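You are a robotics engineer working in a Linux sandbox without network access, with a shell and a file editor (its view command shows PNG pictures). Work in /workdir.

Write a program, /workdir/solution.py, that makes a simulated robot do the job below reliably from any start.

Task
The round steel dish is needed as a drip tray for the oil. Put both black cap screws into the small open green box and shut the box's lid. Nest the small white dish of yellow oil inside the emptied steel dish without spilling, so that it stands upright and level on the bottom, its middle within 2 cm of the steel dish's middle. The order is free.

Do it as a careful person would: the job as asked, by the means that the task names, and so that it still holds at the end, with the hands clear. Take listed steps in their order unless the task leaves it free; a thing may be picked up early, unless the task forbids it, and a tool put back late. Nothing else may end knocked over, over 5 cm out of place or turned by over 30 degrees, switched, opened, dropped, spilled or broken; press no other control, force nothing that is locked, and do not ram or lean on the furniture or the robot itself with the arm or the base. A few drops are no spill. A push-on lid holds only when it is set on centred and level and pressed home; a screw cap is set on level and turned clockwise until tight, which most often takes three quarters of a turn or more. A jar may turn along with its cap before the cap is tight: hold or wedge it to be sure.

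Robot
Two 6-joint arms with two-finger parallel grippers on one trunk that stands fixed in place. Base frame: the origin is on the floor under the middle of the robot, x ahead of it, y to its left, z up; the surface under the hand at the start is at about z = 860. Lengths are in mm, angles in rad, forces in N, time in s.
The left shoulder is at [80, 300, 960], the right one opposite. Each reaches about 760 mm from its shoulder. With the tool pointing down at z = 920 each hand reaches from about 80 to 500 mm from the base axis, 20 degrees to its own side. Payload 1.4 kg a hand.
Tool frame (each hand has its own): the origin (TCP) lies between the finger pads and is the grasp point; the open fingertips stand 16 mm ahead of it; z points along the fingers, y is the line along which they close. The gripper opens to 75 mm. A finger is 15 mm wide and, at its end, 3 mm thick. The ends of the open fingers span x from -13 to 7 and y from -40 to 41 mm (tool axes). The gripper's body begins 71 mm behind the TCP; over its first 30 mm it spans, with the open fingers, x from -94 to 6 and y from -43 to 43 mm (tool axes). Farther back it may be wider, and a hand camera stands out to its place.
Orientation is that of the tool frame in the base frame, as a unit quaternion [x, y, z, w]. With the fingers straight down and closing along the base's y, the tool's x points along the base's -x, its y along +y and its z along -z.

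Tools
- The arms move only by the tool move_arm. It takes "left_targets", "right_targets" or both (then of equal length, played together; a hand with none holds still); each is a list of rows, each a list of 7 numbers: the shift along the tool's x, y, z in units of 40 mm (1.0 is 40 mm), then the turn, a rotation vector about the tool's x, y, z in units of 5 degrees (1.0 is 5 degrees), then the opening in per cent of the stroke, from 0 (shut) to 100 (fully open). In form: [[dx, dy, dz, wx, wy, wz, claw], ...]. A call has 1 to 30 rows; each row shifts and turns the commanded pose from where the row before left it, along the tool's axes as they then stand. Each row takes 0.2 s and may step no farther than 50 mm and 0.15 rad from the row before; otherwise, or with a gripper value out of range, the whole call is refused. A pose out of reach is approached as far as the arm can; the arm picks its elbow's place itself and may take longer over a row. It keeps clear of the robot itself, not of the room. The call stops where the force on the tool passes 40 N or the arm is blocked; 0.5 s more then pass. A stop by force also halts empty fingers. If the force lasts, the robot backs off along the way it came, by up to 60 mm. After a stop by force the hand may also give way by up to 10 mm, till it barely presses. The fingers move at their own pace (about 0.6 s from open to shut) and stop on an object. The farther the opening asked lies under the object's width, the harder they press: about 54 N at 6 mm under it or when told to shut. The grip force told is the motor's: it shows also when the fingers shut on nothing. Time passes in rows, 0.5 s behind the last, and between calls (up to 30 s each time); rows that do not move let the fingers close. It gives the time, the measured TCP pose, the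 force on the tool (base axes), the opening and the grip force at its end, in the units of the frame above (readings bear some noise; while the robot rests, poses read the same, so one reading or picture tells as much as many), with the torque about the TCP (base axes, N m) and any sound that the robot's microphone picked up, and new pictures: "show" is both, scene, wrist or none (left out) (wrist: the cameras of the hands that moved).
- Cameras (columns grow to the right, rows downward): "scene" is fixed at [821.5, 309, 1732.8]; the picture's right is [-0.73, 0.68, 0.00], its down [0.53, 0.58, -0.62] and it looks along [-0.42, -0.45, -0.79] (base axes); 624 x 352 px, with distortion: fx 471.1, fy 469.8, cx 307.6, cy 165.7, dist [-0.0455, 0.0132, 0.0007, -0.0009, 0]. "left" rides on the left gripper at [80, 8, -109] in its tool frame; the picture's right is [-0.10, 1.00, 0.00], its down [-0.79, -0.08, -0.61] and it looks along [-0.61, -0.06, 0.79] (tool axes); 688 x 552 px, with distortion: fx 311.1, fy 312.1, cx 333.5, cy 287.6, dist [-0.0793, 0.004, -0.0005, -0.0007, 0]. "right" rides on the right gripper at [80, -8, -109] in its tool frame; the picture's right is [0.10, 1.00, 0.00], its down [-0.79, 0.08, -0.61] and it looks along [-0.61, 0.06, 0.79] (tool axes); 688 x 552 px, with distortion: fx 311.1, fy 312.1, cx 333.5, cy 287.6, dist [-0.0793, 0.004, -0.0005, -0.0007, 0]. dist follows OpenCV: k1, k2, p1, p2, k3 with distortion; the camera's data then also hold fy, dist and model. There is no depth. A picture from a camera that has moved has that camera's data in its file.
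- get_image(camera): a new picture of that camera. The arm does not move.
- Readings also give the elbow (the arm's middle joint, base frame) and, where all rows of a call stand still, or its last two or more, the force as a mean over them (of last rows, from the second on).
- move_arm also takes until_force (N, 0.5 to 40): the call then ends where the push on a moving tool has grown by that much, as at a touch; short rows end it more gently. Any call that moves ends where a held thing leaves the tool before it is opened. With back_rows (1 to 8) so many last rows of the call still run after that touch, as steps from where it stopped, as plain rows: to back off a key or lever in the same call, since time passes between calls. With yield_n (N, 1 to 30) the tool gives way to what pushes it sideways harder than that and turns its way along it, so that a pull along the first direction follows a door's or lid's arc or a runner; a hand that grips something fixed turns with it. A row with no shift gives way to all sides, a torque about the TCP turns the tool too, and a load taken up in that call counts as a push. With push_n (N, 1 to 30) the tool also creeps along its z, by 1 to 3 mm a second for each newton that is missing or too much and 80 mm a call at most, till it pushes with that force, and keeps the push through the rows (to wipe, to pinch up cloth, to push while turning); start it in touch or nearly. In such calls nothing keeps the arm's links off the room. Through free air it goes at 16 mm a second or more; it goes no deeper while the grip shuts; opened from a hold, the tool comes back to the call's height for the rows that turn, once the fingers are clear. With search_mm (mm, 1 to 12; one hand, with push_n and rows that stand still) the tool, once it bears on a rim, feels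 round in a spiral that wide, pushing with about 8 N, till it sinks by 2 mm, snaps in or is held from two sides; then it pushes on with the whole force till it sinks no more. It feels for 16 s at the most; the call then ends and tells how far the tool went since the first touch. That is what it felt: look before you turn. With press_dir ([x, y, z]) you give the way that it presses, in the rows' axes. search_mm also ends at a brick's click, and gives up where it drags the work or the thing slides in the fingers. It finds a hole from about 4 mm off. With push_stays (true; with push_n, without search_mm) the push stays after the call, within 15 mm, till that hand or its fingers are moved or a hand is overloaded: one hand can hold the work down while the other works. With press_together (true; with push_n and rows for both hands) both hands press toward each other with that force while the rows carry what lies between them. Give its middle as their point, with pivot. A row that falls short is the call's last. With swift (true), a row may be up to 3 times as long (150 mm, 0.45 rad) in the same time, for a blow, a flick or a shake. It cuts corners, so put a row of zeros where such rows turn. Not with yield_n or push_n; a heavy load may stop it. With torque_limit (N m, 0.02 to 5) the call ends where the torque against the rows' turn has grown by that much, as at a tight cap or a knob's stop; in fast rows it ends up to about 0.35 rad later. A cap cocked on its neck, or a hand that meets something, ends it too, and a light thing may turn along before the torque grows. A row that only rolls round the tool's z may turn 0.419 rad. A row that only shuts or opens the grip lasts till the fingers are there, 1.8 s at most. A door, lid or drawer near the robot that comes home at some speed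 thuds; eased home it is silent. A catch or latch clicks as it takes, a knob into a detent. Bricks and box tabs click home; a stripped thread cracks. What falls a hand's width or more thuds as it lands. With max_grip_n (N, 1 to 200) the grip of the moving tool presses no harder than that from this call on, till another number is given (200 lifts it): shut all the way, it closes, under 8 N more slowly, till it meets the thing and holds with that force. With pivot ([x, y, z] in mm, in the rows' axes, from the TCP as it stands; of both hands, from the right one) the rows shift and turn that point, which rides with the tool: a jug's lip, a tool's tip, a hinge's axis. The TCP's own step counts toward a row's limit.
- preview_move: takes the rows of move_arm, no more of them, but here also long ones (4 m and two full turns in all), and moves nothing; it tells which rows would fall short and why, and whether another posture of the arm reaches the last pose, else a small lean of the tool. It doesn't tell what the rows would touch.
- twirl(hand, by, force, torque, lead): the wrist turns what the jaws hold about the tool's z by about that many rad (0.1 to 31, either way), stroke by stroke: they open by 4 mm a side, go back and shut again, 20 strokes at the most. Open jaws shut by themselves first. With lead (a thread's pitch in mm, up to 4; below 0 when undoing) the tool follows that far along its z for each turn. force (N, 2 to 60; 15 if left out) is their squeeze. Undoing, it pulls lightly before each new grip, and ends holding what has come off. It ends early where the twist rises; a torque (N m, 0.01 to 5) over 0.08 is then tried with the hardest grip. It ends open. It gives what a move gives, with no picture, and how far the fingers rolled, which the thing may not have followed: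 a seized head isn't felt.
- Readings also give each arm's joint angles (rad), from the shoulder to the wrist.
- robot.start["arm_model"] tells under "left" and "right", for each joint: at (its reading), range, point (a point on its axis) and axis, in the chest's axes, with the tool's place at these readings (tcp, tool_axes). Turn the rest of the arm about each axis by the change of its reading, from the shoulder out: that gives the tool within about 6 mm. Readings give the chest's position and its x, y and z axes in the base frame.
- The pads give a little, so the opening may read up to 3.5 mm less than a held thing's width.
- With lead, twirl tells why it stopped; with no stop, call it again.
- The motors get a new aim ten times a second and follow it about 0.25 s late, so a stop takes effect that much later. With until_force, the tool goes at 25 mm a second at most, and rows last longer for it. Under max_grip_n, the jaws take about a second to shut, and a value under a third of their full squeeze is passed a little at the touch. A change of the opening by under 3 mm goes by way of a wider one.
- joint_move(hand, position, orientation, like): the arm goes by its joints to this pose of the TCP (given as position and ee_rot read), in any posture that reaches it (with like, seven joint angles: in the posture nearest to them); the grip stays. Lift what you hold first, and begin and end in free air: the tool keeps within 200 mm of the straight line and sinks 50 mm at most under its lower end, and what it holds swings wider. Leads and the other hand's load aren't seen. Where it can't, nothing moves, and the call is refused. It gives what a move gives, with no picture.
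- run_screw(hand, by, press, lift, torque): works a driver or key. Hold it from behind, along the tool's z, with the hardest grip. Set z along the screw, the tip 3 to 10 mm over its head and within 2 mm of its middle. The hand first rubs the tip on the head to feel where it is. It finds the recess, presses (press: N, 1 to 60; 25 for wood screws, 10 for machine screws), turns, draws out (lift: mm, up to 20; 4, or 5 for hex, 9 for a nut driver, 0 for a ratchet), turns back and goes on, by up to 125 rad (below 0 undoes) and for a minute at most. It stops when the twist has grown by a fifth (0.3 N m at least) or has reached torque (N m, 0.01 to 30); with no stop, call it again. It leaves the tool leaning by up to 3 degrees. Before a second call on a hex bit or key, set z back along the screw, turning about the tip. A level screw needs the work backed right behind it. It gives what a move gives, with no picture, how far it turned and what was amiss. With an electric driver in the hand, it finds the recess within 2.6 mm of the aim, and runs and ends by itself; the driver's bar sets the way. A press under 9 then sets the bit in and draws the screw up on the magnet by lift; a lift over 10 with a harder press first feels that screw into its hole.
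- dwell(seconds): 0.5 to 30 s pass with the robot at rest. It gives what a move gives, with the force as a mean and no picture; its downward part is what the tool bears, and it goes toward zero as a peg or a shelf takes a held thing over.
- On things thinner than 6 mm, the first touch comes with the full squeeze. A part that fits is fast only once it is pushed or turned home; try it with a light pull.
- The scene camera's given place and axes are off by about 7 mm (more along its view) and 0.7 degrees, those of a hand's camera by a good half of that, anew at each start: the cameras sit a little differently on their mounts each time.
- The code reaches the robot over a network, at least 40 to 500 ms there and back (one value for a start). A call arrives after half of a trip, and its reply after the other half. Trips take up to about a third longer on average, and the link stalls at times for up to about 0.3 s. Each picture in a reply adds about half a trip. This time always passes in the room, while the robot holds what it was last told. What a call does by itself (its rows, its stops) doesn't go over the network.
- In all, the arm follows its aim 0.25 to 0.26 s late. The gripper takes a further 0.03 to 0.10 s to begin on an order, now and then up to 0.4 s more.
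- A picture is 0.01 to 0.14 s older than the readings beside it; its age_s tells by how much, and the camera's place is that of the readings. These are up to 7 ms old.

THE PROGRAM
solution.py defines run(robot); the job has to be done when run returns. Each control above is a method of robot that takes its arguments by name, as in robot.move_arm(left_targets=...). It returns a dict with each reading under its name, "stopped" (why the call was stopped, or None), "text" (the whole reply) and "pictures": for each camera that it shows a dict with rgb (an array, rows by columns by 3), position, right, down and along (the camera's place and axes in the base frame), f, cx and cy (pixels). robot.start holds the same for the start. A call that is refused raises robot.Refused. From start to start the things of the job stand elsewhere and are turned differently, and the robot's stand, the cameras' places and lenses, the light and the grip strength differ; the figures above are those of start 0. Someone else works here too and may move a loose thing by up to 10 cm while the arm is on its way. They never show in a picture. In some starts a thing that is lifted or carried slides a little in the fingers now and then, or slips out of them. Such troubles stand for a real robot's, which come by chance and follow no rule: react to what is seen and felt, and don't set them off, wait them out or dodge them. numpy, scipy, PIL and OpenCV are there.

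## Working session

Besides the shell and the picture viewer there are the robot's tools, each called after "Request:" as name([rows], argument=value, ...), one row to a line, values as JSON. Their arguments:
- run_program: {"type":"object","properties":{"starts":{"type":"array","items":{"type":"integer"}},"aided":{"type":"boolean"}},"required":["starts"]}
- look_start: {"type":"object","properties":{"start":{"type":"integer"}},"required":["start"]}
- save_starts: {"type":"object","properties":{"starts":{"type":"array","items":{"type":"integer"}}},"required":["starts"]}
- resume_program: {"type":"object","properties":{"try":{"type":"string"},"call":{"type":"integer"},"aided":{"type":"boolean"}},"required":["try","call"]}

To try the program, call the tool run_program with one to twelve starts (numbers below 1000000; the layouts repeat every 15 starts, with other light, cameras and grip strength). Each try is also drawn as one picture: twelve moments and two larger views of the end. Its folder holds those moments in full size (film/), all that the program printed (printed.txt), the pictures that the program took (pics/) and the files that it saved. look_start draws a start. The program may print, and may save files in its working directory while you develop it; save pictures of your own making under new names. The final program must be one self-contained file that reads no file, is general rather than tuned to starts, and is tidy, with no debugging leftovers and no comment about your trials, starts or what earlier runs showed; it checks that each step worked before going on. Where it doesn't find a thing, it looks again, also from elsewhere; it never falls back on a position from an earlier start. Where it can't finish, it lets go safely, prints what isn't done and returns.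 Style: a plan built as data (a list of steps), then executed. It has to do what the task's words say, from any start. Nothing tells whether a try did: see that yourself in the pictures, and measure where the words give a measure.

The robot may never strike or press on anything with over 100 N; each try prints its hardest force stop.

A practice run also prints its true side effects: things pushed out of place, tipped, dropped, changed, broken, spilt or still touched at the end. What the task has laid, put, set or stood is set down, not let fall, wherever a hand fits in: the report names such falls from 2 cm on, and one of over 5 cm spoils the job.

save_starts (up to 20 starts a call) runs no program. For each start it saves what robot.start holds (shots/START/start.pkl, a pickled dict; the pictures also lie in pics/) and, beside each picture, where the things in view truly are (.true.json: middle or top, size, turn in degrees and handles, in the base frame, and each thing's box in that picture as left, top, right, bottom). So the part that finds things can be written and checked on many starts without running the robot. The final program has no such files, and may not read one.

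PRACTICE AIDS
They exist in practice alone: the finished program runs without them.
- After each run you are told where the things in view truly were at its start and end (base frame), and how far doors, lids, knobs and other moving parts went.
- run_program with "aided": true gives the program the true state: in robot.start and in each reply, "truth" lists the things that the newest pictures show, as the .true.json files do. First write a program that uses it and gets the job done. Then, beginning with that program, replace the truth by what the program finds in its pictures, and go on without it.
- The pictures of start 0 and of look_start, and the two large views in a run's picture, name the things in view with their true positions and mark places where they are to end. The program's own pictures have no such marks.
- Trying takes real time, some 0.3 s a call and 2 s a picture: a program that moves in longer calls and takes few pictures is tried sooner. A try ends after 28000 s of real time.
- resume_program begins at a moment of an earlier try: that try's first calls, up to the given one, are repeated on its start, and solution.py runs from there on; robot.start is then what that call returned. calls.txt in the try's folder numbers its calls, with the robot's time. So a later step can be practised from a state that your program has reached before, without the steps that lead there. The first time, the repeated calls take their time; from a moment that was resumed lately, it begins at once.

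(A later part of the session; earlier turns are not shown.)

```bash
cd /workdir && ls && wc -l src/*.py && cat build.sh && cat src/a_head.py src/b_view.py
```

```text
__pycache__
build.sh
devhooks.py
devlib.py
drawlib.py
dv.py
e1.py
e2.py
e3.py
e4.py
e5.py
e6.py
fits.pkl
kin.py
lidlog.sh
mock.py
pics
plot.py
runs
sheet.py
shots
solution.py
src
start0
t1.py
t10.py
t11.py
t12.py
t13.py
t14.py
t15.py
t16.py
t17.py
t18.py
t2.py
t3.py
t4.py
t5.py
t6.py
t7.py
t8.py
t9.py
vs.py
   73 src/a_head.py
  316 src/b_view.py
   96 src/c_find.py
  203 src/d_hand.py
   58 src/e_room.py
  129 src/f_ways.py
  336 src/g_job.py
   40 src/h_run.py
 1251 total
#!/bin/bash
# build.sh final | dev | exp FILE
cd /workdir
case $1 in
 final) cat src/[a-y]*.py > solution.py;;
 dev) cat src/[a-y]*.py devhooks.py > solution.py;;
 exp) cat src/[a-y]*.py $2 devhooks.py > solution.py;;
esac
python -m py_compile solution.py
"""Screws from the steel dish into the green box, lid shut, the bowl of oil nested in the steel dish.

The arms' readings are off by millimetres and degrees, so every thing is found by fitting its shape to a
hand camera's picture just before it is touched. Such a fit also tells the hand's level: how far it truly
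leans about x and y, and how much higher it truly is, than it reads.
"""
from collections import namedtuple
from itertools import islice, product

import cv2
import numpy as np
from scipy.ndimage import gaussian_filter1d, maximum_filter, minimum_filter
from scipy.spatial.transform import Rotation

# Shapes, in mm. Heights are over the bench; circles are given as radius and height.
BENCH = 860.0
UP = np.array([0.0, 0.0, 1.0])
STEEL_FLOOR = 14.0
STEEL_RIM, STEEL_MOUTH, STEEL_FLOOR_EDGE = (75.0, 42.0), (72.5, 43.0), (63.9, 12.6)
BOWL_WALL = ((42.6, 29.0), (38.8, 15.0), (31.0, 6.0), (22.0, 0.0))
BOWL_RIM, BOWL_MOUTH, OIL_EDGE = (41.3, 29.5), (40.2, 29.5), (37.5, 21.4)
BOWL_SLOPE, PINCH = 0.28, (39.4, 21.5)
SCREW_HEAD, SCREW_SHANK, SCREW_LENGTH = 12.0, 6.2, 31.7
BOX_HALF, BOX_DEPTH, BOX_HEIGHT, BOX_WALL, BOX_FLOOR = 28.0, 28.0, 54.2, 1.25, 2.0
LID_LENGTH, FLAP_AT, FLAP_DEPTH, FLAP_HALF = 56.3, 52.6, 9.6, 25.0
# Cross-sections of a finger: tool z, least and greatest tool x, thickness.
FINGER = np.array([[16.0, -6.0, 6.0, 2.8], [-10.0, -26.0, 6.8, 6.8], [-62.0, -54.0, 8.0, 22.5]])
FINGERTIP, SCREW_PAD = np.array([0.0, 0.0, 16.0]), np.array([-1.0, 0.0, 10.0])
RELEASE, BOWL_OPENING, CARRY = 8.0, 26.0, 66.0
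# The arm's links, and how far, in rad, each joint's command leads it before it follows.
BASE_LINK, UPPER_ARM, FOREARM, WRIST_LINK, WRIST_TO_TOOL = 20.0, 264.0, 252.2, 74.1, np.array([44.4, 0.0, 166.0])
PLAY = np.array([0.003, 0.0115, 0.004, 0.004, 0.002, 0.002])

NAMES = {"steel": "steel dish", "bowl": "bowl of oil", "box": "green box"}
LID_ANGLES = (2.1, 2.6, 1.4, 0.7, 0.0)

Fit = namedtuple("Fit", "state match count")
Load = namedtuple("Load", "name foot axis taken_at")


class Miss(Exception):
    """Something did not work out this time."""


def turn(vector):
    return Rotation.from_rotvec(vector).as_matrix()


def heading(angle):
    return np.array([np.cos(angle), np.sin(angle), 0.0])


def unit(vector):
    return vector / np.linalg.norm(vector)


def at(place, height):
    """The point so high over a place on the bench."""
    return np.array([place[0], place[1], BENCH + height])


def apart(one, other):
    return np.hypot(one[0] - other[0], one[1] - other[1])


def ring(radius, height, count=72):
    angle = np.arange(count) * 2 * np.pi / count
    return np.c_[radius * np.cos(angle), radius * np.sin(angle), np.full(count, height)]


def block(xs, ys, zs):
    return np.array([[x, y, z] for x in xs for y in ys for z in zs], float)


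# ---------------------------------------------------------------- shapes
# A shape turns a thing's numbers into convex parts, (corner points, paint), from the back to the front.

def finger_parts(width):
    parts = []
    for side in (-1, 1):
        cuts = [block((x0, x1), (side * width / 2, side * (width / 2 + thick)), (z,))
                for z, x0, x1, thick in FINGER]
        parts += [np.vstack(pair) for pair in zip(cuts, cuts[1:])]
    return parts


def seen_through(mouth, disc, eye):
    """The outline of as much of a disc as shows from the eye through the round mouth above it."""
    points = ring(*disc)
    through = points + (eye - points) * (mouth[1] - disc[1]) / max(eye[2] - disc[1], mouth[1] - disc[1] + 3)
    out = np.hypot(through[:, 0], through[:, 1]) / mouth[0]
    points[out > 1] = np.c_[through[:, :2] / out[:, None], np.full(len(out), mouth[1])][out > 1]
    return points


def steel_shape(place, eye):
    foot = at(place, 0)
    return [(ring(*STEEL_RIM) + foot, "wall"), (seen_through(STEEL_MOUTH, STEEL_FLOOR_EDGE, eye - foot) + foot, "shine")]


def bowl_body(place, eye):
    foot = at(place, 0)
    return [(np.vstack([ring(*circle, 24) for circle in BOWL_WALL]) + foot, "glaze"),
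            (seen_through(BOWL_MOUTH, OIL_EDGE, eye - foot) + foot, "oil")]


def bowl_shape(place, eye):
    foot = at(place, 0)
    return [(ring(*BOWL_RIM) + foot, "rim"), (seen_through(BOWL_MOUTH, OIL_EDGE, eye - foot) + foot, "oil")]


def screw_parts(foot, axis):
    """A screw by the middle of its head's face and the direction of its shank."""
    side = unit(np.cross(axis, [0.6, 0.7, 0.39]))
    axes = np.array([side, np.cross(axis, side), axis])
    head = np.vstack([ring(SCREW_HEAD, 0, 24), ring(SCREW_HEAD, 1, 24), ring(SCREW_SHANK, 7, 24)])
    shank = np.vstack([ring(SCREW_SHANK, 6, 24), ring(SCREW_SHANK, SCREW_LENGTH - 0.5, 24)])
    return [(points @ axes + foot, "black") for points in (head, shank)]


def resting_screw(numbers, floor):
    """Foot and axis of a screw that stands on its head (x, y) or lies (x, y, heading) on a floor."""
    if len(numbers) == 2:
        return at(numbers, floor), UP
    axis = unit(heading(numbers[2]) - 0.18 * UP)
    return at(numbers, floor + SCREW_HEAD) - 10 * heading(numbers[2]), axis


def box_frames(box):
    """Frames of the box (x along the hinge, y away from it) and of its lid (y from the hinge to the flap)."""
    foot, axes = at(box, 0), turn(box[2] * UP)
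    return foot, axes, foot + axes @ [0, -BOX_DEPTH, BOX_HEIGHT + 0.5], axes @ turn([box[3], 0, 0])


def box_shape(box, eye):
    foot, axes, hinge, lid_axes = box_frames(box)
    across, along = np.array([-BOX_HALF, BOX_HALF]), np.array([-BOX_DEPTH, BOX_DEPTH])
    inset = np.array([BOX_WALL, -BOX_WALL])
    body = [(block(across, along, (0, BOX_HEIGHT)) @ axes.T + foot, "green"),
            (block(across + inset, along + inset, (BOX_HEIGHT,)) @ axes.T + foot, "card")]
    lid, label, flap = (points @ lid_axes.T + hinge for points in (
        block(across, (0, LID_LENGTH), (-0.5, 0.5)),
        block(across + 3 * inset, (3, LID_LENGTH - 3), (0.5,)),
        block((-FLAP_HALF, FLAP_HALF), (FLAP_AT,), (0, -FLAP_DEPTH))))
    if (eye - hinge) @ lid_axes[:, 2] < 0:
        return body + [(lid, "card"), (flap, "green")]
    top = [(lid, "green"), (label, "label")]
    return body + [(flap, "green")] + top if box[3] > 0.2 else body + top


# ---------------------------------------------------------------- pictures

class View:
    """A picture, freed of distortion and colour cast, with the camera that took it.

    A state is the camera's level followed by a shape's numbers, of which the first two are its place."""
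    BORDER = 40

    def __init__(self, picture):
        rgb = picture["rgb"]
        lens = np.array([[picture["f"], 0, picture["cx"]],
                         [0, picture.get("fy", picture["f"]), picture["cy"]], [0, 0, 1.0]])
        self.lens = lens + [[0, 0, self.BORDER], [0, 0, self.BORDER], [0, 0, 0]]
        size = (rgb.shape[1] + 2 * self.BORDER, rgb.shape[0] + 2 * self.BORDER)
        maps = cv2.initUndistortRectifyMap(lens, np.array(picture.get("dist", np.zeros(5)), float),
                                           None, self.lens, size, cv2.CV_32FC1)
        self.clear = cv2.remap(np.ones(rgb.shape[:2], np.uint8), *maps, cv2.INTER_NEAREST) > 0
        pixels = rgb[::4, ::4].reshape(-1, 3).astype(float)
        light = pixels.sum(1)
        bright = pixels[(light >= np.percentile(light, 70)) & (light <= np.percentile(light, 92))]
        self.rgb = cv2.remap(rgb.astype(np.float32), *maps, cv2.INTER_CUBIC, borderMode=cv2.BORDER_REPLICATE)
        self.rgb /= np.maximum(np.median(bright, 0), 1).astype(np.float32)
        self.eye = self.pivot = np.array(picture["position"], float)
        self.axes = Rotation.from_matrix(np.array([picture[k] for k in ("right", "down", "along")]).T).as_matrix()
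        self.close, self.level, self.level_spread = False, np.zeros(3), np.array([0.003, 0.003, 2.0])
        self.sort_paints()

    def sort_paints(self):
        """A paint's shade drops at its outline; its cover tells, from -1 to 1, whether a pixel has that paint."""
        red, green, blue = cv2.split(cv2.GaussianBlur(self.rgb, (0, 0), 0.6))
        grey = self.grey = (red + green + blue) / 3
        yellow = cv2.GaussianBlur((red + green) / 2 - blue, (0, 0), 0.6)
        self.shade = {"wall": -grey, "shine": grey, "black": -np.minimum(grey, 0.7), "oil": -blue,
                      "rim": red + 2 * np.clip(yellow, -0.02, 0.05),
                      "green": 3 * (green - red) - 0.5 * grey, "card": 2 * (red - green) - grey}
        red, green, blue = np.log(np.maximum(cv2.split(cv2.GaussianBlur(self.rgb, (0, 0), 0.9)), 0) + 0.06)
        tests = {"green": [(green - red - 0.10) / 0.06, (green - blue) / 0.04],
                 "card": [(red - green - 0.08) / 0.06, (red - blue - 0.14) / 0.08, (0.75 - grey) / 0.1],
                 "oil": [(green - blue - 0.10) / 0.06, (0.06 + 0.15 * (green - blue) - (red - green)) / 0.04,
                         (red - green + 0.08) / 0.04, (grey - 0.3) / 0.1],
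                 "glaze": [(yellow - 0.03) / 0.02, (grey - 0.45) / 0.1, (0.12 - green + blue) / 0.04],
                 "rust": [(red - blue - 0.10) / 0.06, (0.55 - red + blue) / 0.1, (red - green - 0.04) / 0.03,
                          (grey - 0.25) / 0.1],
                 "black": [(0.30 - grey) / 0.06, (0.16 - abs(red - blue)) / 0.06, (0.16 - abs(red - green)) / 0.06]}
        self.cover = {paint: np.clip(np.min(values, 0), -1, 1).astype(np.float32) for paint, values in tests.items()}

    def camera(self, level=None):
        """The camera's place and axes, put right by a level."""
        level = self.level if level is None else level
        lean = turn([level[0], level[1], 0])
        return self.pivot + lean @ (self.eye - self.pivot) + level[2] * UP, lean @ self.axes

    def project(self, points, level=None):
        eye, axes = self.camera(level)
        rays = (points - eye) @ axes @ self.lens.T
        return rays[..., :2] / np.maximum(rays[..., 2:], 15.0)

    def locate(self, pixel, height):
        """Where the ray through a pixel meets a height over the bench."""
        eye, axes = self.camera()
        ray = axes @ np.linalg.solve(self.lens, [*pixel, 1.0])
        return eye + ray * (BENCH + height - eye[2]) / min(ray[2], -0.02)

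    def sample(self, image, pixels):
        spots = np.ascontiguousarray(pixels, np.float32).reshape(-1, pixels.shape[-2], 2)
        smooth = image.dtype == np.float32
        values = cv2.remap(image if smooth else image.astype(np.uint8), spots, None,
                           cv2.INTER_LINEAR if smooth else cv2.INTER_NEAREST)
        return values.reshape(pixels.shape[:-1])

    def hide(self, parts, margin=4):
        mask = np.zeros(self.clear.shape, np.uint8)
        for points in parts:
            fill(mask, self.project(points), 1)
        self.clear = self.clear & (cv2.dilate(mask, np.ones((2 * margin + 1,) * 2, np.uint8)) == 0)

    def blobs(self, paint, height, least, most):
        """Places of the patches of a paint whose areas, in square mm, lie between two bounds; largest first."""
        mask = ((self.cover[paint] > 0) & self.clear).astype(np.uint8)
        _, _, stats, middles = cv2.connectedComponentsWithStats(mask)
        found = []
        for area, middle in zip(stats[1:, cv2.CC_STAT_AREA], middles[1:]):
            if area > 8:
                place = self.locate(middle, height)
                size = area * (np.linalg.norm(place - self.eye) / self.lens[0, 0]) ** 2
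                if least < size < most and in_workspace(place):
                    found.append((size, place[:2]))
        return [place for _, place in sorted(found, key=lambda item: -item[0])]

    def overlap(self, shape, state):
        """The summed cover of the pixels under a shape's parts, each for its own paint, and their number."""
        parts = shape(state[3:], self.camera(state)[0])
        outlines = [self.project(points, state) for points, _ in parts]
        corners = np.vstack(outlines)
        low = np.clip(corners.min(0), 0, np.array(self.clear.shape[::-1]) - 1).astype(int)
        high = np.clip(corners.max(0) + 2, low + 1, self.clear.shape[::-1]).astype(int)
        window = np.s_[low[1]:high[1], low[0]:high[0]]
        canvas = np.zeros(self.clear[window].shape, np.uint8)
        paints = list({paint for _, paint in parts} & set(self.cover))
        for outline, (_, paint) in zip(outlines, parts):
            fill(canvas, outline - low, paints.index(paint) + 1 if paint in paints else 0)
        canvas *= self.clear[window]
        chosen = [self.cover[paint][window][canvas == index] for index, paint in enumerate(paints, 1)]
        return sum(c.sum() for c in chosen), sum(c.size for c in chosen)

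    def moves(self, state):
        """Steps in a state: across the line of sight and, for a camera of doubtful level, along it and round it."""
        middle = at(state[3:], 25)
        ray = unit(middle - self.eye)
        side = unit(np.cross(ray, UP))
        ahead = np.cross(UP, side)
        if self.level_spread[2] < 3:
            steps = [np.r_[0, 0, 0, 8 * way[:2]] for way in (side, ahead)]
        else:
            steps = [np.r_[0, 0, -shift[2], shift[:2]] for shift in (8 * side, 8 * np.cross(ray, side), 12 * ray)]
            for lean in (0.06 * side, 0.06 * ahead) if self.level_spread[0] > 0.02 else ():
                swing = np.cross(lean, middle - self.pivot)
                steps.append(np.r_[lean[:2], -swing[2], swing[:2]])
        return [np.r_[step, np.zeros(len(state) - 5)] for step in steps]

    def plausible(self, state):
        return np.all(abs(state[:3] - self.level) < 3 * self.level_spread)

    def climb(self, shape, state, steps=(), rounds=3):
        """Moves a shape, in ever smaller steps, till it covers its paints best; steps are for its further numbers."""
        moves = self.moves(state)[:5 if rounds > 3 else 3]
        moves += [np.r_[np.zeros(5), row] for row in np.diag(steps) if row.any()]
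        best = self.overlap(shape, state)[0]
        for scale in 0.5 ** np.arange(rounds):
            for _ in range(8):
                before = best
                for move in moves:
                    for trial in (state + scale * move, state - scale * move):
                        value = self.overlap(shape, trial)[0] if self.plausible(trial) else best
                        if value > best:
                            best, state = value, trial
                            break
                if best == before:
                    break
        return best, state

    def outline(self, parts, level):
        """Visible spots on the parts' outlines: the corners between which they lie, where, normals and paints."""
        outlines = [self.project(points, level) for points, _ in parts]
        canvas = np.zeros(self.clear.shape, np.uint8)
        for index, outline in enumerate(outlines, 1):
            fill(canvas, outline, index)
        paints = np.array([""] + [paint for _, paint in parts])
        corners, found, first = np.vstack(outlines), [], 0
        for index, outline in enumerate(outlines, 1):
            a = cv2.convexHull(outline.astype(np.float32), returnPoints=False)[:, 0] + first
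            b, first = np.roll(a, -1), first + len(outline)
            ends = np.r_[0, np.cumsum(np.linalg.norm(corners[b] - corners[a], axis=1))]
            if paints[index] not in self.shade or ends[-1] < 8:
                continue
            run = np.arange(1, ends[-1], np.clip(ends[-1] / 120, 2.5, 50))
            side = np.searchsorted(ends, run) - 1
            share = (run - ends[side]) / np.diff(ends)[side]
            a, b = a[side], b[side]
            step = corners[b] - corners[a]
            spot, normal = corners[a] + share[:, None] * step, step[:, ::-1] * [1, -1] / np.diff(ends)[side, None]
            inner, outer = self.sample(canvas, spot - 1.5 * normal), self.sample(canvas, spot + 2.5 * normal)
            seen = (inner <= index) & (outer < index) & (paints[outer] != paints[index])
            seen &= self.sample(self.clear, spot) > 0
            found.append([v[seen] for v in (a, b, share, normal, np.full(len(a), paints[index]))])
        return [np.concatenate(column) for column in zip(*found)] if found else [[]] * 5

    def gaps(self, spots, normal, paints, reach):
        """How far from each spot, along its normal, the picture has the edge, and how sure that is."""
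        blur, offsets = max(reach / 4, 0.5), np.arange(-1.5 * reach - 3, 1.5 * reach + 3.1, 0.5)
        lines = spots[:, None] + offsets[:, None] * normal[:, None]
        profile = np.zeros(lines.shape[:2])
        for paint in set(paints):
            for slide in (-1, 0, 1):
                beside = lines + slide * normal[:, None, ::-1] * [1, -1]
                profile[paints == paint] += self.sample(self.shade[paint], beside[paints == paint]) / 3
        drop = -5 * np.hypot(blur, 1.1) * gaussian_filter1d(profile, 2 * blur, order=1, mode="nearest")
        drop[paints == "rim"] = -24 * gaussian_filter1d(profile[paints == "rim"], 2.4, order=2, mode="nearest")
        peak = np.zeros_like(drop)
        peak[:, 1:-1] = drop[:, 1:-1] * (drop[:, 1:-1] >= np.maximum(drop[:, :-2], drop[:, 2:]))
        peak *= self.sample(self.clear, lines) * (abs(offsets) <= reach + 0.5)
        best = np.argmax(np.minimum(peak, 0.2 + 0.2 * peak) * np.exp(-0.7 * (offsets / reach) ** 2), 1)
        best, rows = np.clip(best, 1, len(offsets) - 2), np.arange(len(spots))
        before, top, after = (drop[rows, best + k] for k in (-1, 0, 1))
        fine = 0.25 * np.clip((after - before) / np.maximum(2 * top - before - after, 1e-6), -1, 1)
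        return offsets[best] + fine, np.clip(peak[rows, best] / 0.08, 0, 1) ** 2

    def fit(self, shape, state, spread, reaches):
        """Moves a shape, and the camera's level, till its outline lies on the picture's edges."""
        prior, sigma = np.r_[self.level, state[3:]], np.r_[self.level_spread, spread]
        for reach in reaches:
            eye = self.camera(state)[0]
            a, b, share, normal, paints = self.outline(shape(state[3:], eye), state)
            if len(a) < 12:
                return Fit(state, 0.0, len(a))

            def spots(numbers):
                corners = self.project(np.vstack([points for points, _ in shape(numbers[3:], eye)]), numbers)
                return corners[a] + share[:, None] * (corners[b] - corners[a])

            here = spots(state)
            gap, trust = self.gaps(here, normal, paints, reach)
            steps = np.diag(np.minimum(sigma, 1.0) * 1e-3)
            slope = np.array([((spots(state + s) - here) * normal).sum(1) / s.sum() for s in steps]).T
            slope[abs(slope * sigma) > 1e4] = 0
            change = np.zeros(len(state))
            for scale in (reach, reach / 2, reach / 3, reach / 3):
                weight = trust / (1 + ((gap - slope @ change) / scale) ** 2) ** 2 / (1.5 + scale) ** 2
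                change = np.linalg.solve(slope.T @ (slope * weight[:, None]) + np.diag(sigma ** -2.0),
                                         slope.T @ (weight * gap) + (prior - state) / sigma ** 2)
            state = state + change
        return Fit(state, np.mean(trust * (abs(gap - slope @ change) < 1.2)) * self.plausible(state), len(a))

    def best_fit(self, shape, starts, spread, enough=0.9):
        """The best of the fits from some states and, while that matches poorly, from states around it."""
        def worth(fit):
            return fit.match ** 2 * fit.count

        reaches = (8, 6, 4, 3, 2, 2) if self.close else (3, 2, 2)
        best = max((self.fit(shape, start, spread, reaches) for start in starts), key=worth)
        for _ in range(3 if self.close else 0):
            before = best
            for move in self.moves(best.state)[::-1]:
                for way in (0.6, -0.6):
                    if 0.25 < best.match < enough:
                        best = max(best, self.fit(shape, best.state + way * move, spread, reaches[1:]), key=worth)
            if worth(best) < 1.1 * worth(before):
                break
        return best


def in_workspace(place):
    return (place[..., 0] > 250) & (np.hypot(place[..., 0] - 60, abs(place[..., 1]) - 300) < 790)


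def fill(canvas, outline, value):
    hull = cv2.convexHull(np.clip(outline, -4000, 4000).astype(np.float32))
    cv2.fillConvexPoly(canvas, np.round(hull * 16).astype(np.int32), int(value), shift=4)
```

```bash
cd /workdir && cat src/c_find.py
```

```text
# ---------------------------------------------------------------- finding the things
# Each finder gives the best fit of its thing, near a place if that is given, or None.

def find_steel(view, near=None):
    """The steel dish shows as a dark arc of wall between the bright bench and its own rusty floor."""
    light = np.log(np.maximum(cv2.GaussianBlur(view.grey, (0, 0), 1.0), 0) + 0.1)
    rust = cv2.GaussianBlur((view.cover["rust"] > 0).astype(np.float32), (0, 0), 1.5)

    def likeness(places, level):
        feet = np.c_[places, np.full(len(places), BENCH)][:, None]
        away = feet - view.eye
        far = (ring(1, 0, 32) * away).sum(-1) > -0.1 * np.linalg.norm(away[..., :2], axis=-1)
        spots = [view.project(feet + ring(*circle, 32), level)
                 for circle in ((84, 41), (70, 27), (52, 12), (34, 12), (16, 12))]
        bench, wall, floor = (view.sample(light, spot) for spot in spots[:3])
        far &= (view.sample(view.clear, spots[0]) > 0) & (view.sample(view.clear, spots[1]) > 0)
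        arc = np.clip((bench - wall) / 0.4, -0.5, 1) + 0.5 * np.clip((floor - wall) / 0.25, -1, 1) - (wall < -1.3)
        stains = view.sample(rust, np.concatenate(spots[3:], 1)).mean(1)
        return (arc * far).sum(1) / (far.sum(1) + 3) / 1.3 * np.clip(stains / 0.12, 0.6, 1)

    span = np.arange(-780, 781, 6.0)
    grid = np.stack(np.meshgrid(span + 600, span), -1).reshape(-1, 2)
    grid = grid[in_workspace(grid) & (True if near is None else apart(grid.T, near) < 170)]
    if not len(grid):
        return None
    starts = [np.r_[view.level, grid[np.argmax(likeness(grid, view.level))]]]
    if view.close:
        middle = at(starts[0][3:], 27)
        ray = middle + 65 * unit((middle - view.eye) * [1, 1, 0]) - view.eye
        starts = [starts[0] + share * np.r_[0, 0, -ray[2], ray[:2]] for share in np.arange(-0.21, 0.22, 0.07)]
        starts += [np.r_[view.level, near[:2]]] if near is not None else []
        starts = [view.fit(steel_shape, start, [30, 30], (18, 14, 10)).state for start in starts]
    fit = view.best_fit(steel_shape, starts, [30, 30], 0.85)
    sure = fit.match > 0.55 if view.close else fit.match > 0.25 and likeness(fit.state[None, 3:], fit.state)[0] > 0.6
    return fit if sure and fit.count > 50 else None


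def find_bowl(view, near=None):
    seeds = [seed for seed in view.blobs("oil", OIL_EDGE[1], 150, 9000) if near is None or apart(seed, near) < 170]
    rough = [view.climb(bowl_body, np.r_[view.level, seed], rounds=4) for seed in seeds[:4]]
    fits = [view.best_fit(bowl_shape, [state], [30, 30], 0.85) for score, state in rough if score > 0]
    for fit in sorted(fits, key=lambda fit: -fit.match):
        paint, area = view.overlap(bowl_body, fit.state)
        if fit.match > (0.6 if view.close else 0.35) and fit.count > 30 and paint > 0.1 * area:
            return fit
    return None


def find_box(view, near=None, angles=(2.1,)):
    """The box's numbers are its place, its turn and its lid's angle; the lid is sought near each of the angles."""
    seeds = []
    for seed in view.blobs("green", BOX_HEIGHT / 2, 250, 14000):
        if (near is None or apart(seed, near) < 190) and all(apart(seed, other) > 70 for other in seeds):
            seeds.append(seed)

    def search(guesses):
        rough = sorted((view.climb(box_shape, np.r_[view.level, guess], [0.2, 0], 2) for guess in guesses),
                       key=lambda item: -item[0])
        starts = [view.climb(box_shape, state, [0.15, 0.2], 4)[1] for _, state in rough[:4]]
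        fit = view.best_fit(box_shape, starts, [30, 30, 0.3, 0.3], 0.8)
        paint, area = view.overlap(box_shape, fit.state)
        sound = fit.match > 0.5 and fit.count > 25 and paint > 0.25 * area and -0.2 < fit.state[6] < 2.8
        return fit if sound else None

    fits = []
    if near is not None:
        fits.append(search([[*place, near[2], angle] for place in [near[:2]] + seeds[:1] for angle in angles]))
    if seeds and not any(fit and fit.match > 0.75 for fit in fits):
        fits.append(search([[*seed, yaw, angle] for seed in seeds[:3]
                            for yaw in np.arange(12) * np.pi / 6 for angle in angles]))
    return max(filter(None, fits), key=lambda fit: fit.match, default=None)


def find_screws(view, floor, wanted):
    """Fits of the screws that rest on a floor, at places for which wanted is true."""
    def shape(numbers, eye):
        return screw_parts(*resting_screw(numbers, floor))

    found, clear = [], view.clear
    for seed in [seed for seed in view.blobs("black", floor + 12, 90, 2200) if wanted(seed)][:5]:
        for _ in range(2):
            stands = [view.climb(shape, np.r_[view.level, seed])[1]]
            lies = [view.climb(shape, np.r_[view.level, seed, yaw], [0.4]) for yaw in np.arange(6) * np.pi / 3]
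            lies = [state for _, state in sorted(lies, key=lambda item: -item[0])[:2]]
            fits = [view.best_fit(shape, starts, [15, 15, 0.5][:len(starts[0]) - 3], 0.75) for starts in (stands, lies)]
            scores = [(fit.match * view.overlap(shape, fit.state)[0], fit) for fit in fits]
            fit = max(scores, key=lambda item: item[0])[1]
            paint, area = view.overlap(shape, fit.state)
            if fit.match < 0.5 or fit.count < 14 or paint < 0.2 * area or not wanted(fit.state[3:]):
                break
            found.append(fit)
            view.hide([points for points, _ in shape(fit.state[3:], None)], 2)
    view.clear = clear
    return found
```

```bash
cd /workdir && cat src/d_hand.py src/e_room.py
```

```text
# ---------------------------------------------------------------- the hands
# A pose is a position and a matrix whose columns are the tool's axes.

def aim(azimuth, tilt, roll=0.0):
    """Tool axes that lean from straight down toward an azimuth; at no roll the fingers close across it."""
    return turn(azimuth * UP) @ turn([0, -tilt, 0]) @ np.diag([-1.0, 1.0, -1.0]) @ turn([0, 0, roll])


def spin_between(axes, other):
    return Rotation.from_matrix(axes.T @ other).as_rotvec()


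def distance(pose, other):
    """How far two poses lie apart, a turn counted as its arc at 300 mm."""
    return max(np.linalg.norm(other[0] - pose[0]), 300 * np.linalg.norm(spin_between(pose[1], other[1])))


def between(pose, goal, step):
    """Poses on the straight way to a goal, at most a step apart."""
    count, spin = 1 + int(distance(pose, goal) / step), spin_between(pose[1], goal[1])
    return [(pose[0] + share * (goal[0] - pose[0]), pose[1] @ turn(share * spin))
            for share in np.arange(1, count + 1) / count]


def along_edges(points, step=4.0):
    """Points along the open line through some points."""
    return np.vstack([np.linspace(a, b, 2 + int(np.linalg.norm(b - a) / step)) for a, b in zip(points, points[1:])])


def body_parts(width):
    return [block((-94, 10), (-width / 2 - 25, width / 2 + 25), (-62, -90)), block((-94, 10), (-50, 50), (-65, -100))]


def hand_points(width):
    """Points on the fingers, the gripper's body, the camera and the wrist, in the tool frame."""
    lines = [along_edges(np.array([[cut[x], side * (width / 2 + outer * cut[3]), cut[0]] for cut in FINGER]))
             for side in (-1, 1) for x in (1, 2) for outer in (0, 1)]
    lines += [along_edges(np.array([[-6, y, 16], [6, y, 16]])) for y in (-width / 2 - 2, width / 2 + 2)]
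    half = max(50, width / 2 + 25)
    lines += [along_edges(np.array([[x, -half, -64], [x, half, -64]]), 10) for x in np.linspace(-94, 10, 8)]
    lines += [ring(22, 0, 12) @ turn(axis) + [88, 0, -116] for axis in np.pi / 2 * np.eye(3)]
    lines += [along_edges(np.array([[10, 0, -110], [80, 0, -110]]), 10)]
    lines += [ring(50, z, 16) + [-44, 0, 0] for z in (-110, -150, -190)]
    return np.vstack(lines)


class Hand:
    def __init__(self, robot, side):
        self.robot, self.side, self.reading = robot, side, robot.start
        self.shoulder = np.array([60.0, 300.0 if side == "left" else -300.0, 960.0])
        self.level, self.levelled_at = np.zeros(3), None
        self.lead, self.expected = np.zeros(6), None
        self.opening, self.load = 75.0, None
        self.mount = self.find_mount(robot.start["pictures"][side])

    def read_pose(self):
        return (np.array(self.reading[self.side + "_position"], float),
                Rotation.from_quat(self.reading[self.side + "_ee_rot"]).as_matrix())

    @property
    def position(self):
        return self.read_pose()[0] + self.level[2] * UP

    @property
    def axes(self):
        return turn([*self.level[:2], 0]) @ self.read_pose()[1]

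    @property
    def pose(self):
        return self.position, self.axes

    @property
    def width(self):
        return self.reading[self.side + "_grip_width"]

    def as_read(self, position, axes):
        return position - self.level[2] * UP, turn([*self.level[:2], 0]).T @ axes

    def azimuth(self, place):
        return np.arctan2(place[1] - self.shoulder[1], place[0] - self.shoulder[0])

    def joints(self, position, axes):
        """The angles of base, upper arm, elbow and the wrist's pitch, swing and roll for a pose as it is read."""
        wrist = position - axes @ WRIST_TO_TOOL - self.shoulder
        out = unit(wrist * [1, 1, 0])
        side = np.cross(UP, out)
        link = unit(axes[:, 2] - side * (axes[:, 2] @ side))
        back, joint = np.cross(link, side), wrist - WRIST_LINK * link - BASE_LINK * out
        bend = np.arccos(np.clip((joint @ joint - UPPER_ARM ** 2 - FOREARM ** 2) / (2 * UPPER_ARM * FOREARM), -1, 0.96))
        fore = np.arctan2(joint[2], joint @ out) - np.arctan2(np.sin(bend), FOREARM / UPPER_ARM + np.cos(bend))
        return np.array([np.arctan2(out[1], out[0]), fore + bend, bend, fore + np.pi / 2 - np.arctan2(link @ out, -link[2]),
                         np.arcsin(axes[:, 2] @ side), np.arctan2(axes[:, 1] @ back, -axes[:, 0] @ back)])

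    def pose_at(self, joints):
        base, upper, bend, pitch, swing, roll = joints
        rise = np.array([0.0, upper, upper - bend, upper - bend - pitch])
        links = np.array([BASE_LINK, UPPER_ARM, FOREARM, WRIST_LINK])
        axes = aim(base, rise[3] + np.pi / 2) @ turn([-swing, 0, 0]) @ turn([0, 0, roll])
        wrist = self.shoulder + links @ np.cos(rise) * heading(base) + links @ np.sin(rise) * UP
        return wrist + axes @ WRIST_TO_TOOL, axes

    def reaches(self, position, axes, least_bend=0.4):
        """Whether the arm takes a pose with its elbow bent and its wrist's joints inside their ranges."""
        _, _, bend, pitch, swing, roll = self.joints(*self.as_read(position, axes))
        return least_bend < bend < 2.2 and -1.2 < pitch < 1.68 and abs(swing) < 1.25 and abs(roll) < 1.95

    def leaned(self, position, axes):
        """The pose with the tool leaned outward as far as it takes to reach it."""
        outward = np.cross(heading(self.azimuth(position)), UP)
        choices = (turn(lean * outward) @ axes for lean in np.arange(0, 1.2, 0.04))
        return position, next((choice for choice in choices if self.reaches(position, choice)), axes)

    def find_mount(self, picture):
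        """The camera's true place and axes in the tool frame, from the outlines of the fingers."""
        view, (position, axes) = View(picture), self.read_pose()
        view.eye = view.pivot = axes.T @ (view.eye - position)
        view.axes, view.level_spread = axes.T @ view.axes, np.full(3, 1e-5)
        view.clear[int(view.lens[1, 2]) + 90:] = False

        def shape(error, eye):
            return [((points - eye) @ turn(error[3:]).T + eye + error[:3], "black") for points in finger_parts(self.width)]

        error = view.fit(shape, np.zeros(9), [4, 4, 4, 0.004, 0.004, 0.004], (20, 14, 10, 8, 5, 3, 2)).state[3:]
        return view.eye - turn(error[3:]).T @ error[:3], turn(error[3:]).T @ view.axes

    def load_parts(self):
        """The convex parts of what is held, in the tool frame."""
        if self.load is None:
            return []
        if self.load.name == "screw":
            return [points for points, _ in screw_parts(self.load.foot, self.load.axis)]
        return [np.vstack([ring(*circle, 24) for circle in BOWL_WALL]) @ self.load.taken_at[1] + self.load.foot]

    def look(self):
        """A view from the hand, with the hand itself and its load masked."""
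        view = View(self.robot.get_image(camera=self.side)["pictures"][self.side])
        position, axes = self.read_pose()
        view.eye, view.axes, view.pivot = position + axes @ self.mount[0], axes @ self.mount[1], position
        doubt = min(0.25 + distance((position, axes), self.levelled_at) / 300, 1.0) if self.levelled_at else 1.0
        view.close, view.level, view.level_spread = True, self.level, doubt * np.array([0.05, 0.05, 8.0])
        parts = finger_parts(self.width) + body_parts(self.width) + self.load_parts()
        view.hide([points @ self.axes.T + self.position for points in parts])
        return view

    def adopt(self, view, level):
        """Takes over the level that a fit found in a view."""
        self.level = view.level = level
        self.levelled_at = self.read_pose()

    def holds(self):
        return self.width > (1.2 if self.load.name == "bowl" else 6)

    def run_rows(self, rows):
        for first in range(0, len(rows), 30):
            self.reading = self.robot.move_arm(**{self.side + "_targets": rows[first:first + 30]})
            if self.load and not self.holds():
                raise Miss(f"the {self.load.name} slipped out of the fingers")
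            if self.reading["stopped"]:
                raise Miss(f"the {self.side} arm was stopped: {self.reading['stopped']}")

    def move(self, poses, pace):
        """Goes through poses in straight lines, at so many mm a row.

        A joint follows only once its command leads it by its play, so that lead is turned where the joint turns."""
        pose = self.read_pose()
        joints = self.joints(*pose)
        if self.expected is not None:
            joints += 0.5 * np.clip(self.expected - joints, -0.01, 0.01)
        commands = [joints + self.lead]
        for goal in (self.as_read(*goal) for goal in poses):
            for index, step in enumerate(between(pose, goal, pace)):
                need = self.joints(*step) - joints
                moving = (need * self.lead > 0) | (abs(need) > 0.001)
                lead = np.where(moving, np.sign(need) * PLAY, self.lead)
                if index == 0 and np.any(lead != self.lead):
                    commands.append(joints + lead)
                joints, self.lead = joints + need * moving, lead
                commands.append(joints + lead)
            pose = goal
        self.expected, course = joints, [self.pose_at(command) for command in commands]
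        course[1:] = [step for pair in zip(course, course[1:]) for step in between(*pair, 44.0)]
        self.run_rows([[*(axes.T @ (goal - position) / 40).tolist(),
                        *(np.degrees(spin_between(axes, goal_axes)) / 5).tolist(), self.opening / 0.75]
                       for (position, axes), (goal, goal_axes) in zip(course, course[1:])])

    def settle(self, pose, within, tries=4):
        """Goes to a pose nearby and makes up for what the soft joints leave of the way."""
        for _ in range(tries):
            if np.linalg.norm(self.position - pose[0]) > within or distance(self.pose, pose) > 8:
                self.move([pose], 10)

    def grip(self, opening):
        self.opening = float(min(opening, 75))
        self.run_rows([[0.0] * 6 + [self.opening / 0.75]] * 2)

    def take(self, name, foot, axis):
        """Notes what the fingers have got, by its foot and axis in the tool frame."""
        self.load = Load(name, foot, axis, self.pose)

    def release(self, opening):
        self.load = None
        self.grip(opening)

# ---------------------------------------------------------------- keeping clear
# An obstacle is a list of posts: x, y, top and radius.

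def posts(points, radius=1.0):
    return np.c_[points, np.full(len(points), radius)]


def steel_posts(place):
    return np.vstack([posts(ring(*circle, 120) + at(place, 0), 1.5) for circle in ((74, 42), (70, 28), (66, 17))]
                     + [posts([at(place, STEEL_FLOOR)], 66)])


def bowl_posts(place):
    return posts([at(place, BOWL_RIM[1] + 1)], BOWL_WALL[0][0])


def screw_posts(foot, axis):
    lying = np.hypot(axis[0], axis[1])
    return np.array([[*(foot + run * axis + radius * lying * UP), radius] for run, radius in
                     ((2, 12), (7, 8), (12, 6.5), (19, 6.5), (26, 6.5), (SCREW_LENGTH - 5 * lying, 6.5))])


def wall_posts(box):
    foot, axes, _, _ = box_frames(box)
    corners = np.array([[-1, -1], [1, -1], [1, 1], [-1, 1], [-1, -1]]) * [BOX_HALF - 1, BOX_DEPTH - 1]
    walls = along_edges(np.c_[corners, np.full(5, BOX_HEIGHT)], 2) @ axes.T + foot
    return np.vstack([posts(walls, 1.0), posts([at(box, BOX_FLOOR)], 27)])


def lid_posts(box):
    _, _, hinge, lid_axes = box_frames(box)
    across = np.linspace(1 - BOX_HALF, BOX_HALF - 1, 19)
    lid = np.vstack([block(across, np.linspace(0, LID_LENGTH, 15), (0,)),
                     block(across[1:-1], (FLAP_AT,), np.linspace(0, -FLAP_DEPTH, 4))]) @ lid_axes.T + hinge
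    return posts(lid)


class Terrain:
    """The heights of the obstacles over the bench, each widened by a margin and raised by a gap."""
    CORNER = np.array([100.0, -800.0])

    def __init__(self, obstacles, margin, gap=0.0):
        self.tops = np.full((1600, 900), BENCH + gap, np.float32)
        every = np.vstack([np.zeros((0, 4)), *obstacles])
        for x, y, top, radius in every[np.argsort(every[:, 2])]:
            middle = np.round(16 * ([x, y] - self.CORNER)).astype(int).tolist()
            cv2.circle(self.tops, middle, int(16 * (radius + margin)), float(top + gap), -1, shift=4)

    def lowest(self, places, points):
        """The least height, over each of the places, of an origin that carries points which must stay clear."""
        cells = np.round(np.asarray(places)[..., None, :2] + points[:, :2] - self.CORNER).astype(int)
        cells = np.clip(cells, 0, np.array(self.tops.shape[::-1]) - 1)
        return (self.tops[cells[..., 1], cells[..., 0]] - points[:, 2]).max(-1)


    def clears(self, pose, points):
        return pose[0][2] >= self.lowest(pose[0], points @ pose[1].T)
```

```bash
cd /workdir && cat src/f_ways.py src/h_run.py
```

```text
# ---------------------------------------------------------------- choosing how to touch the things
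# A course is a list of poses; in the first of them the hand hovers and takes its last look.

def raised(pose, height):
    return pose[0] + height * UP, pose[1]


def tool_choices(hand, position, swings, rolls, least_tilt=0.15, more=(0.0,)):
    """Tool axes for each swing off the arm's own direction and each roll, tilted as little as reaches a position."""
    for swing, roll in product(swings, rolls):
        azimuth = hand.azimuth(position) + swing
        tilts = (tilt for tilt in np.arange(least_tilt, 1.35, 0.05) if hand.reaches(position, aim(azimuth, tilt, roll)))
        for least in islice(tilts, 1):
            yield from (aim(azimuth, least + extra, roll) for extra in more)


def screw_points(foot, axis):
    return np.vstack([points[::2] for points, _ in screw_parts(foot, axis)] + [foot])


def screw_grasp(hand, foot, axis, obstacles):
    """Course and opening that take a screw across its shank or, where it lies, also from end to end."""
    terrains, options = [Terrain(obstacles, margin, 2) for margin in (9, 5, 2)], []
    ways = [(foot + 27 * axis, None, 36)] if axis[2] > 0.9 else [
        (foot + 19 * axis, np.cross(UP, axis), 32), (foot + 16 * axis - 2 * UP, axis, 54)]
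    for rank, (point, closing, widest) in enumerate(ways):
        for axes in tool_choices(hand, point + 50 * UP, np.linspace(-0.9, 0.9, 13), (0, -1.57, 1.57), 0.3):
            askew = abs(axes[2, 1]) if closing is None else np.linalg.norm(np.cross(axes[:, 1], closing))
            pose = point - axes @ SCREW_PAD, axes
            for opening in (widest, widest - 9) if askew < 0.45 and hand.reaches(*pose) else ():
                lifts = [terrain.lowest(pose[0], hand_points(opening) @ axes.T) - pose[0][2] for terrain in terrains]
                cost = 3 * askew + 0.5 * rank + 0.3 * sum(lift > 5 for lift in lifts) + 0.05 * (widest - opening)
                cost += np.arccos(-axes[2, 2]) + 0.5 * abs(hand.joints(*pose)[4])
                if lifts[-1] < 5:
                    options.append((cost, raised(pose, max(lifts[-1], 0)), opening))
    if not options:
        raise Miss("the fingers find no room at the screw")
    _, pose, hand.opening = min(options, key=lambda option: option[0])
    return [raised(pose, 42), pose]


def screw_seat(hand, box, held, obstacles, inmates):
    """The course of a held screw in through the middle of the box and down at a side, leaving room for the next."""
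    foot, box_axes, _, _ = box_frames(box)
    spots = block(np.arange(-12, 13, 3), np.arange(-12, 13, 3), (0,)) @ box_axes.T + foot
    for_hand, fingers = Terrain(obstacles + inmates, 3.5, 2), hand_points(hand.width + RELEASE)
    for_screw = Terrain([wall_posts(box), lid_posts(box)] + inmates, 1, 1)
    ways, costs = [], []
    for axes in tool_choices(hand, at(box, 95), np.linspace(-1.2, 1.2, 17), np.linspace(-1.5, 1.5, 7), more=(0, 0.15, 0.3)):
        screw = screw_points(*held) @ axes.T
        places = spots - (screw.min(0) + screw.max(0)) / 2
        heights = np.maximum(for_hand.lowest(places, fingers @ axes.T), for_screw.lowest(places, screw))
        falls = heights + screw[:, 2].min() - BENCH - BOX_FLOOR
        ways.append((axes, places, heights, falls))
        costs.append(np.maximum(falls, 4) + 10 * np.hypot(*(axes @ held[1])[:2]) + 4 * abs(hand.joints(foot, axes)[4]))
    if not ways:
        raise Miss("the box is out of reach")
    best, gaps = np.min(costs, 0), np.linalg.norm(spots[:, None] - spots, axis=-1)
    if inmates:
        spot = np.argmin(best - 0.1 * apart(spots.T, inmates[0][0]))
    else:
        pair = np.unravel_index(np.argmin(np.where(gaps > 27, best[:, None] + best - 0.3 * gaps, np.inf)), gaps.shape)
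        spot = max(pair, key=lambda index: apart(spots[index], hand.shoulder))
    axes, places, heights, falls = ways[np.argmin(np.array(costs)[:, spot])]
    if falls[spot] > 46:
        raise Miss("the screw cannot be brought low enough into the box")
    door = min(np.flatnonzero(gaps[spot] < 13), key=lambda index: max(falls[index], 42) + apart(spots[index], foot))
    rim = heights[spot] - falls[spot] + BOX_HEIGHT - BOX_FLOOR
    inside = max(rim - 10, heights[door], heights[spot])
    steps = [(door, max(rim + 16, inside + 10)), (door, inside), (spot, inside), (spot, heights[spot])]
    return [(np.r_[places[index, :2], height], axes) for index, height in steps]


def over_lid(points, spots):
    """How far over each spot of the lid an origin stands when the points it carries touch the lid, in its axes."""
    places = spots[..., None, :] + points[:, :2] - [0, LID_LENGTH / 2]
    over = np.all(abs(places) < [BOX_HALF, LID_LENGTH / 2], -1)
    return np.where(over, 0.5 - points[:, 2], -999.0).max(-1)


def lid_stroke(hand, box, end, obstacles):
    """The course on which the shut fingers come in behind the lid and push it, as squarely as they can, to an angle."""
    hinge, lids = box_frames(box)[2], [box_frames([*box[:3], angle])[3] for angle in np.linspace(box[3], end, 6)]
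    spots = np.stack(np.meshgrid(np.arange(-30, 31, 5.0), np.arange(20, 56, 5.0), indexing="ij"), -1)
    points, middle = hand_points(0) - FINGERTIP, hinge + lids[0] @ [0, 42, 10]
    options = []
    for axes in tool_choices(hand, middle, np.linspace(-1.2, 1.2, 9), np.linspace(-1.6, 1.6, 5), more=(0, 0.15, 0.3)):
        heights = np.array([over_lid(points @ axes.T @ lid, spots) for lid in lids])
        slope = (maximum_filter(heights, (1, 3, 3)) - minimum_filter(heights, (1, 3, 3))).max(0) / 10
        costs = np.hypot(1, slope) * 42 / np.minimum(spots[..., 1], 42) + abs(spots[..., 0]) / 80 + spots[..., 1] / 100
        costs += 0.3 * np.linalg.norm(spin_between(axes, aim(hand.azimuth(middle), 0.3)))
        for index in np.argsort(costs[1:-1, 1:-1], None)[:6]:
            i, j = np.add(np.unravel_index(index, costs[1:-1, 1:-1].shape), 1)
            if -10 < heights[:, i, j].min() and heights[:, i, j].max() < 45:
                options.append((costs[i, j], axes, spots[i, j], heights[:, i, j]))
    around, walls = Terrain(obstacles, 12, 15), Terrain([wall_posts(box)], 4, 4)
    for _, axes, spot, heights in sorted(options, key=lambda option: option[0]):
        tips = [hinge + lid @ [*spot, height] for lid, height in zip(lids, heights)]
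        behind = tips[0] + 14 * lids[0][:, 2]
        course = [(tip - axes @ FINGERTIP, axes) for tip in [behind - 40 * axes[:, 2], behind] + tips]
        if all(hand.reaches(*pose) and around.clears(pose, hand_points(0))
               and walls.clears(raised(pose, 20 * (end < 0)), hand_points(0)) for pose in course):
            return course
    raise Miss("the fingers find no way behind the lid")


def pinch_pose(foot, side, flip, lean):
    """The fingers lie along the bowl's wall on one of its sides and lean toward their straight edge."""
    inward = turn(side * UP) @ [-np.cos(BOWL_SLOPE), 0, np.sin(BOWL_SLOPE)]
    down = turn(side * UP) @ [-np.sin(BOWL_SLOPE), 0, -np.cos(BOWL_SLOPE)]
    axes = np.c_[np.cross(flip * inward, down), flip * inward, down] @ turn([0, -lean, 0])
    return foot + PINCH[0] * heading(side) + PINCH[1] * UP - axes @ (FINGERTIP - [0, 0, 2 * lean]), axes


def bowl_pinch(hand, foot, steel, obstacles):
    """The course that pinches the bowl's wall above the oil, so that the bowl can stay level up to the steel dish."""
    terrain, options = Terrain(obstacles, 6, 6), []
    for side, flip, lean in product(np.arange(36) * np.pi / 18, (-1, 1), np.linspace(0.1, 1.0, 10)):
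        pose = pinch_pose(foot, side, flip, lean)
        spots = (foot, at(foot, CARRY), at(steel, CARRY), at(steel, STEEL_FLOOR))
        if all(hand.reaches(pose[0] + spot - foot, pose[1], 0.5) for spot in spots):
            if terrain.clears(pose, hand_points(BOWL_OPENING)):
                options.append((abs(lean - 0.25) + 0.1 * abs(hand.joints(*pose)[4]), pose))
    if not options:
        raise Miss("the bowl cannot be taken so that it stays level")
    pose = min(options, key=lambda option: option[0])[1]
    return [raised(pose, 30), pose]
# Each step: what it brings about, how, and which earlier step it needs.
Step = namedtuple("Step", "goal action arguments needs")
PLAN = [
    Step("find the things", Job.survey, (), None),
    Step("first screw into the box", Job.stow_screw, (1,), "find the things"),
    Step("second screw into the box", Job.stow_screw, (2,), "first screw into the box"),
    Step("shut the box's lid", Job.shut_lid, (), "second screw into the box"),
    Step("right hand clear", Job.park, ("right",), None),
    Step("nest the bowl of oil in the steel dish", Job.nest_bowl, (), "second screw into the box"),
    Step("left hand clear", Job.park, ("left",), None),
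]
TRIES = 6


def attempt(job, action, *arguments):
    """Runs an action; tells whether it worked."""
    try:
        action(job, *arguments)
        return True
    except (Miss, job.robot.Refused) as trouble:
        print(f"{action.__name__}: {trouble}")
        return False


def carry_out(job, step):
    for _ in range(TRIES):
        if attempt(job, step.action, *step.arguments):
            return True
        attempt(job, Job.regroup)
    attempt(job, Job.let_go)
    return False


def run(robot):
    job, done = Job(robot), {None}
    for step in PLAN:
        if step.needs in done and carry_out(job, step):
            done.add(step.goal)
    undone = [step.goal for step in PLAN if step.goal not in done]
    print("Not done: " + "; ".join(undone) if undone else "The job is done.")
```

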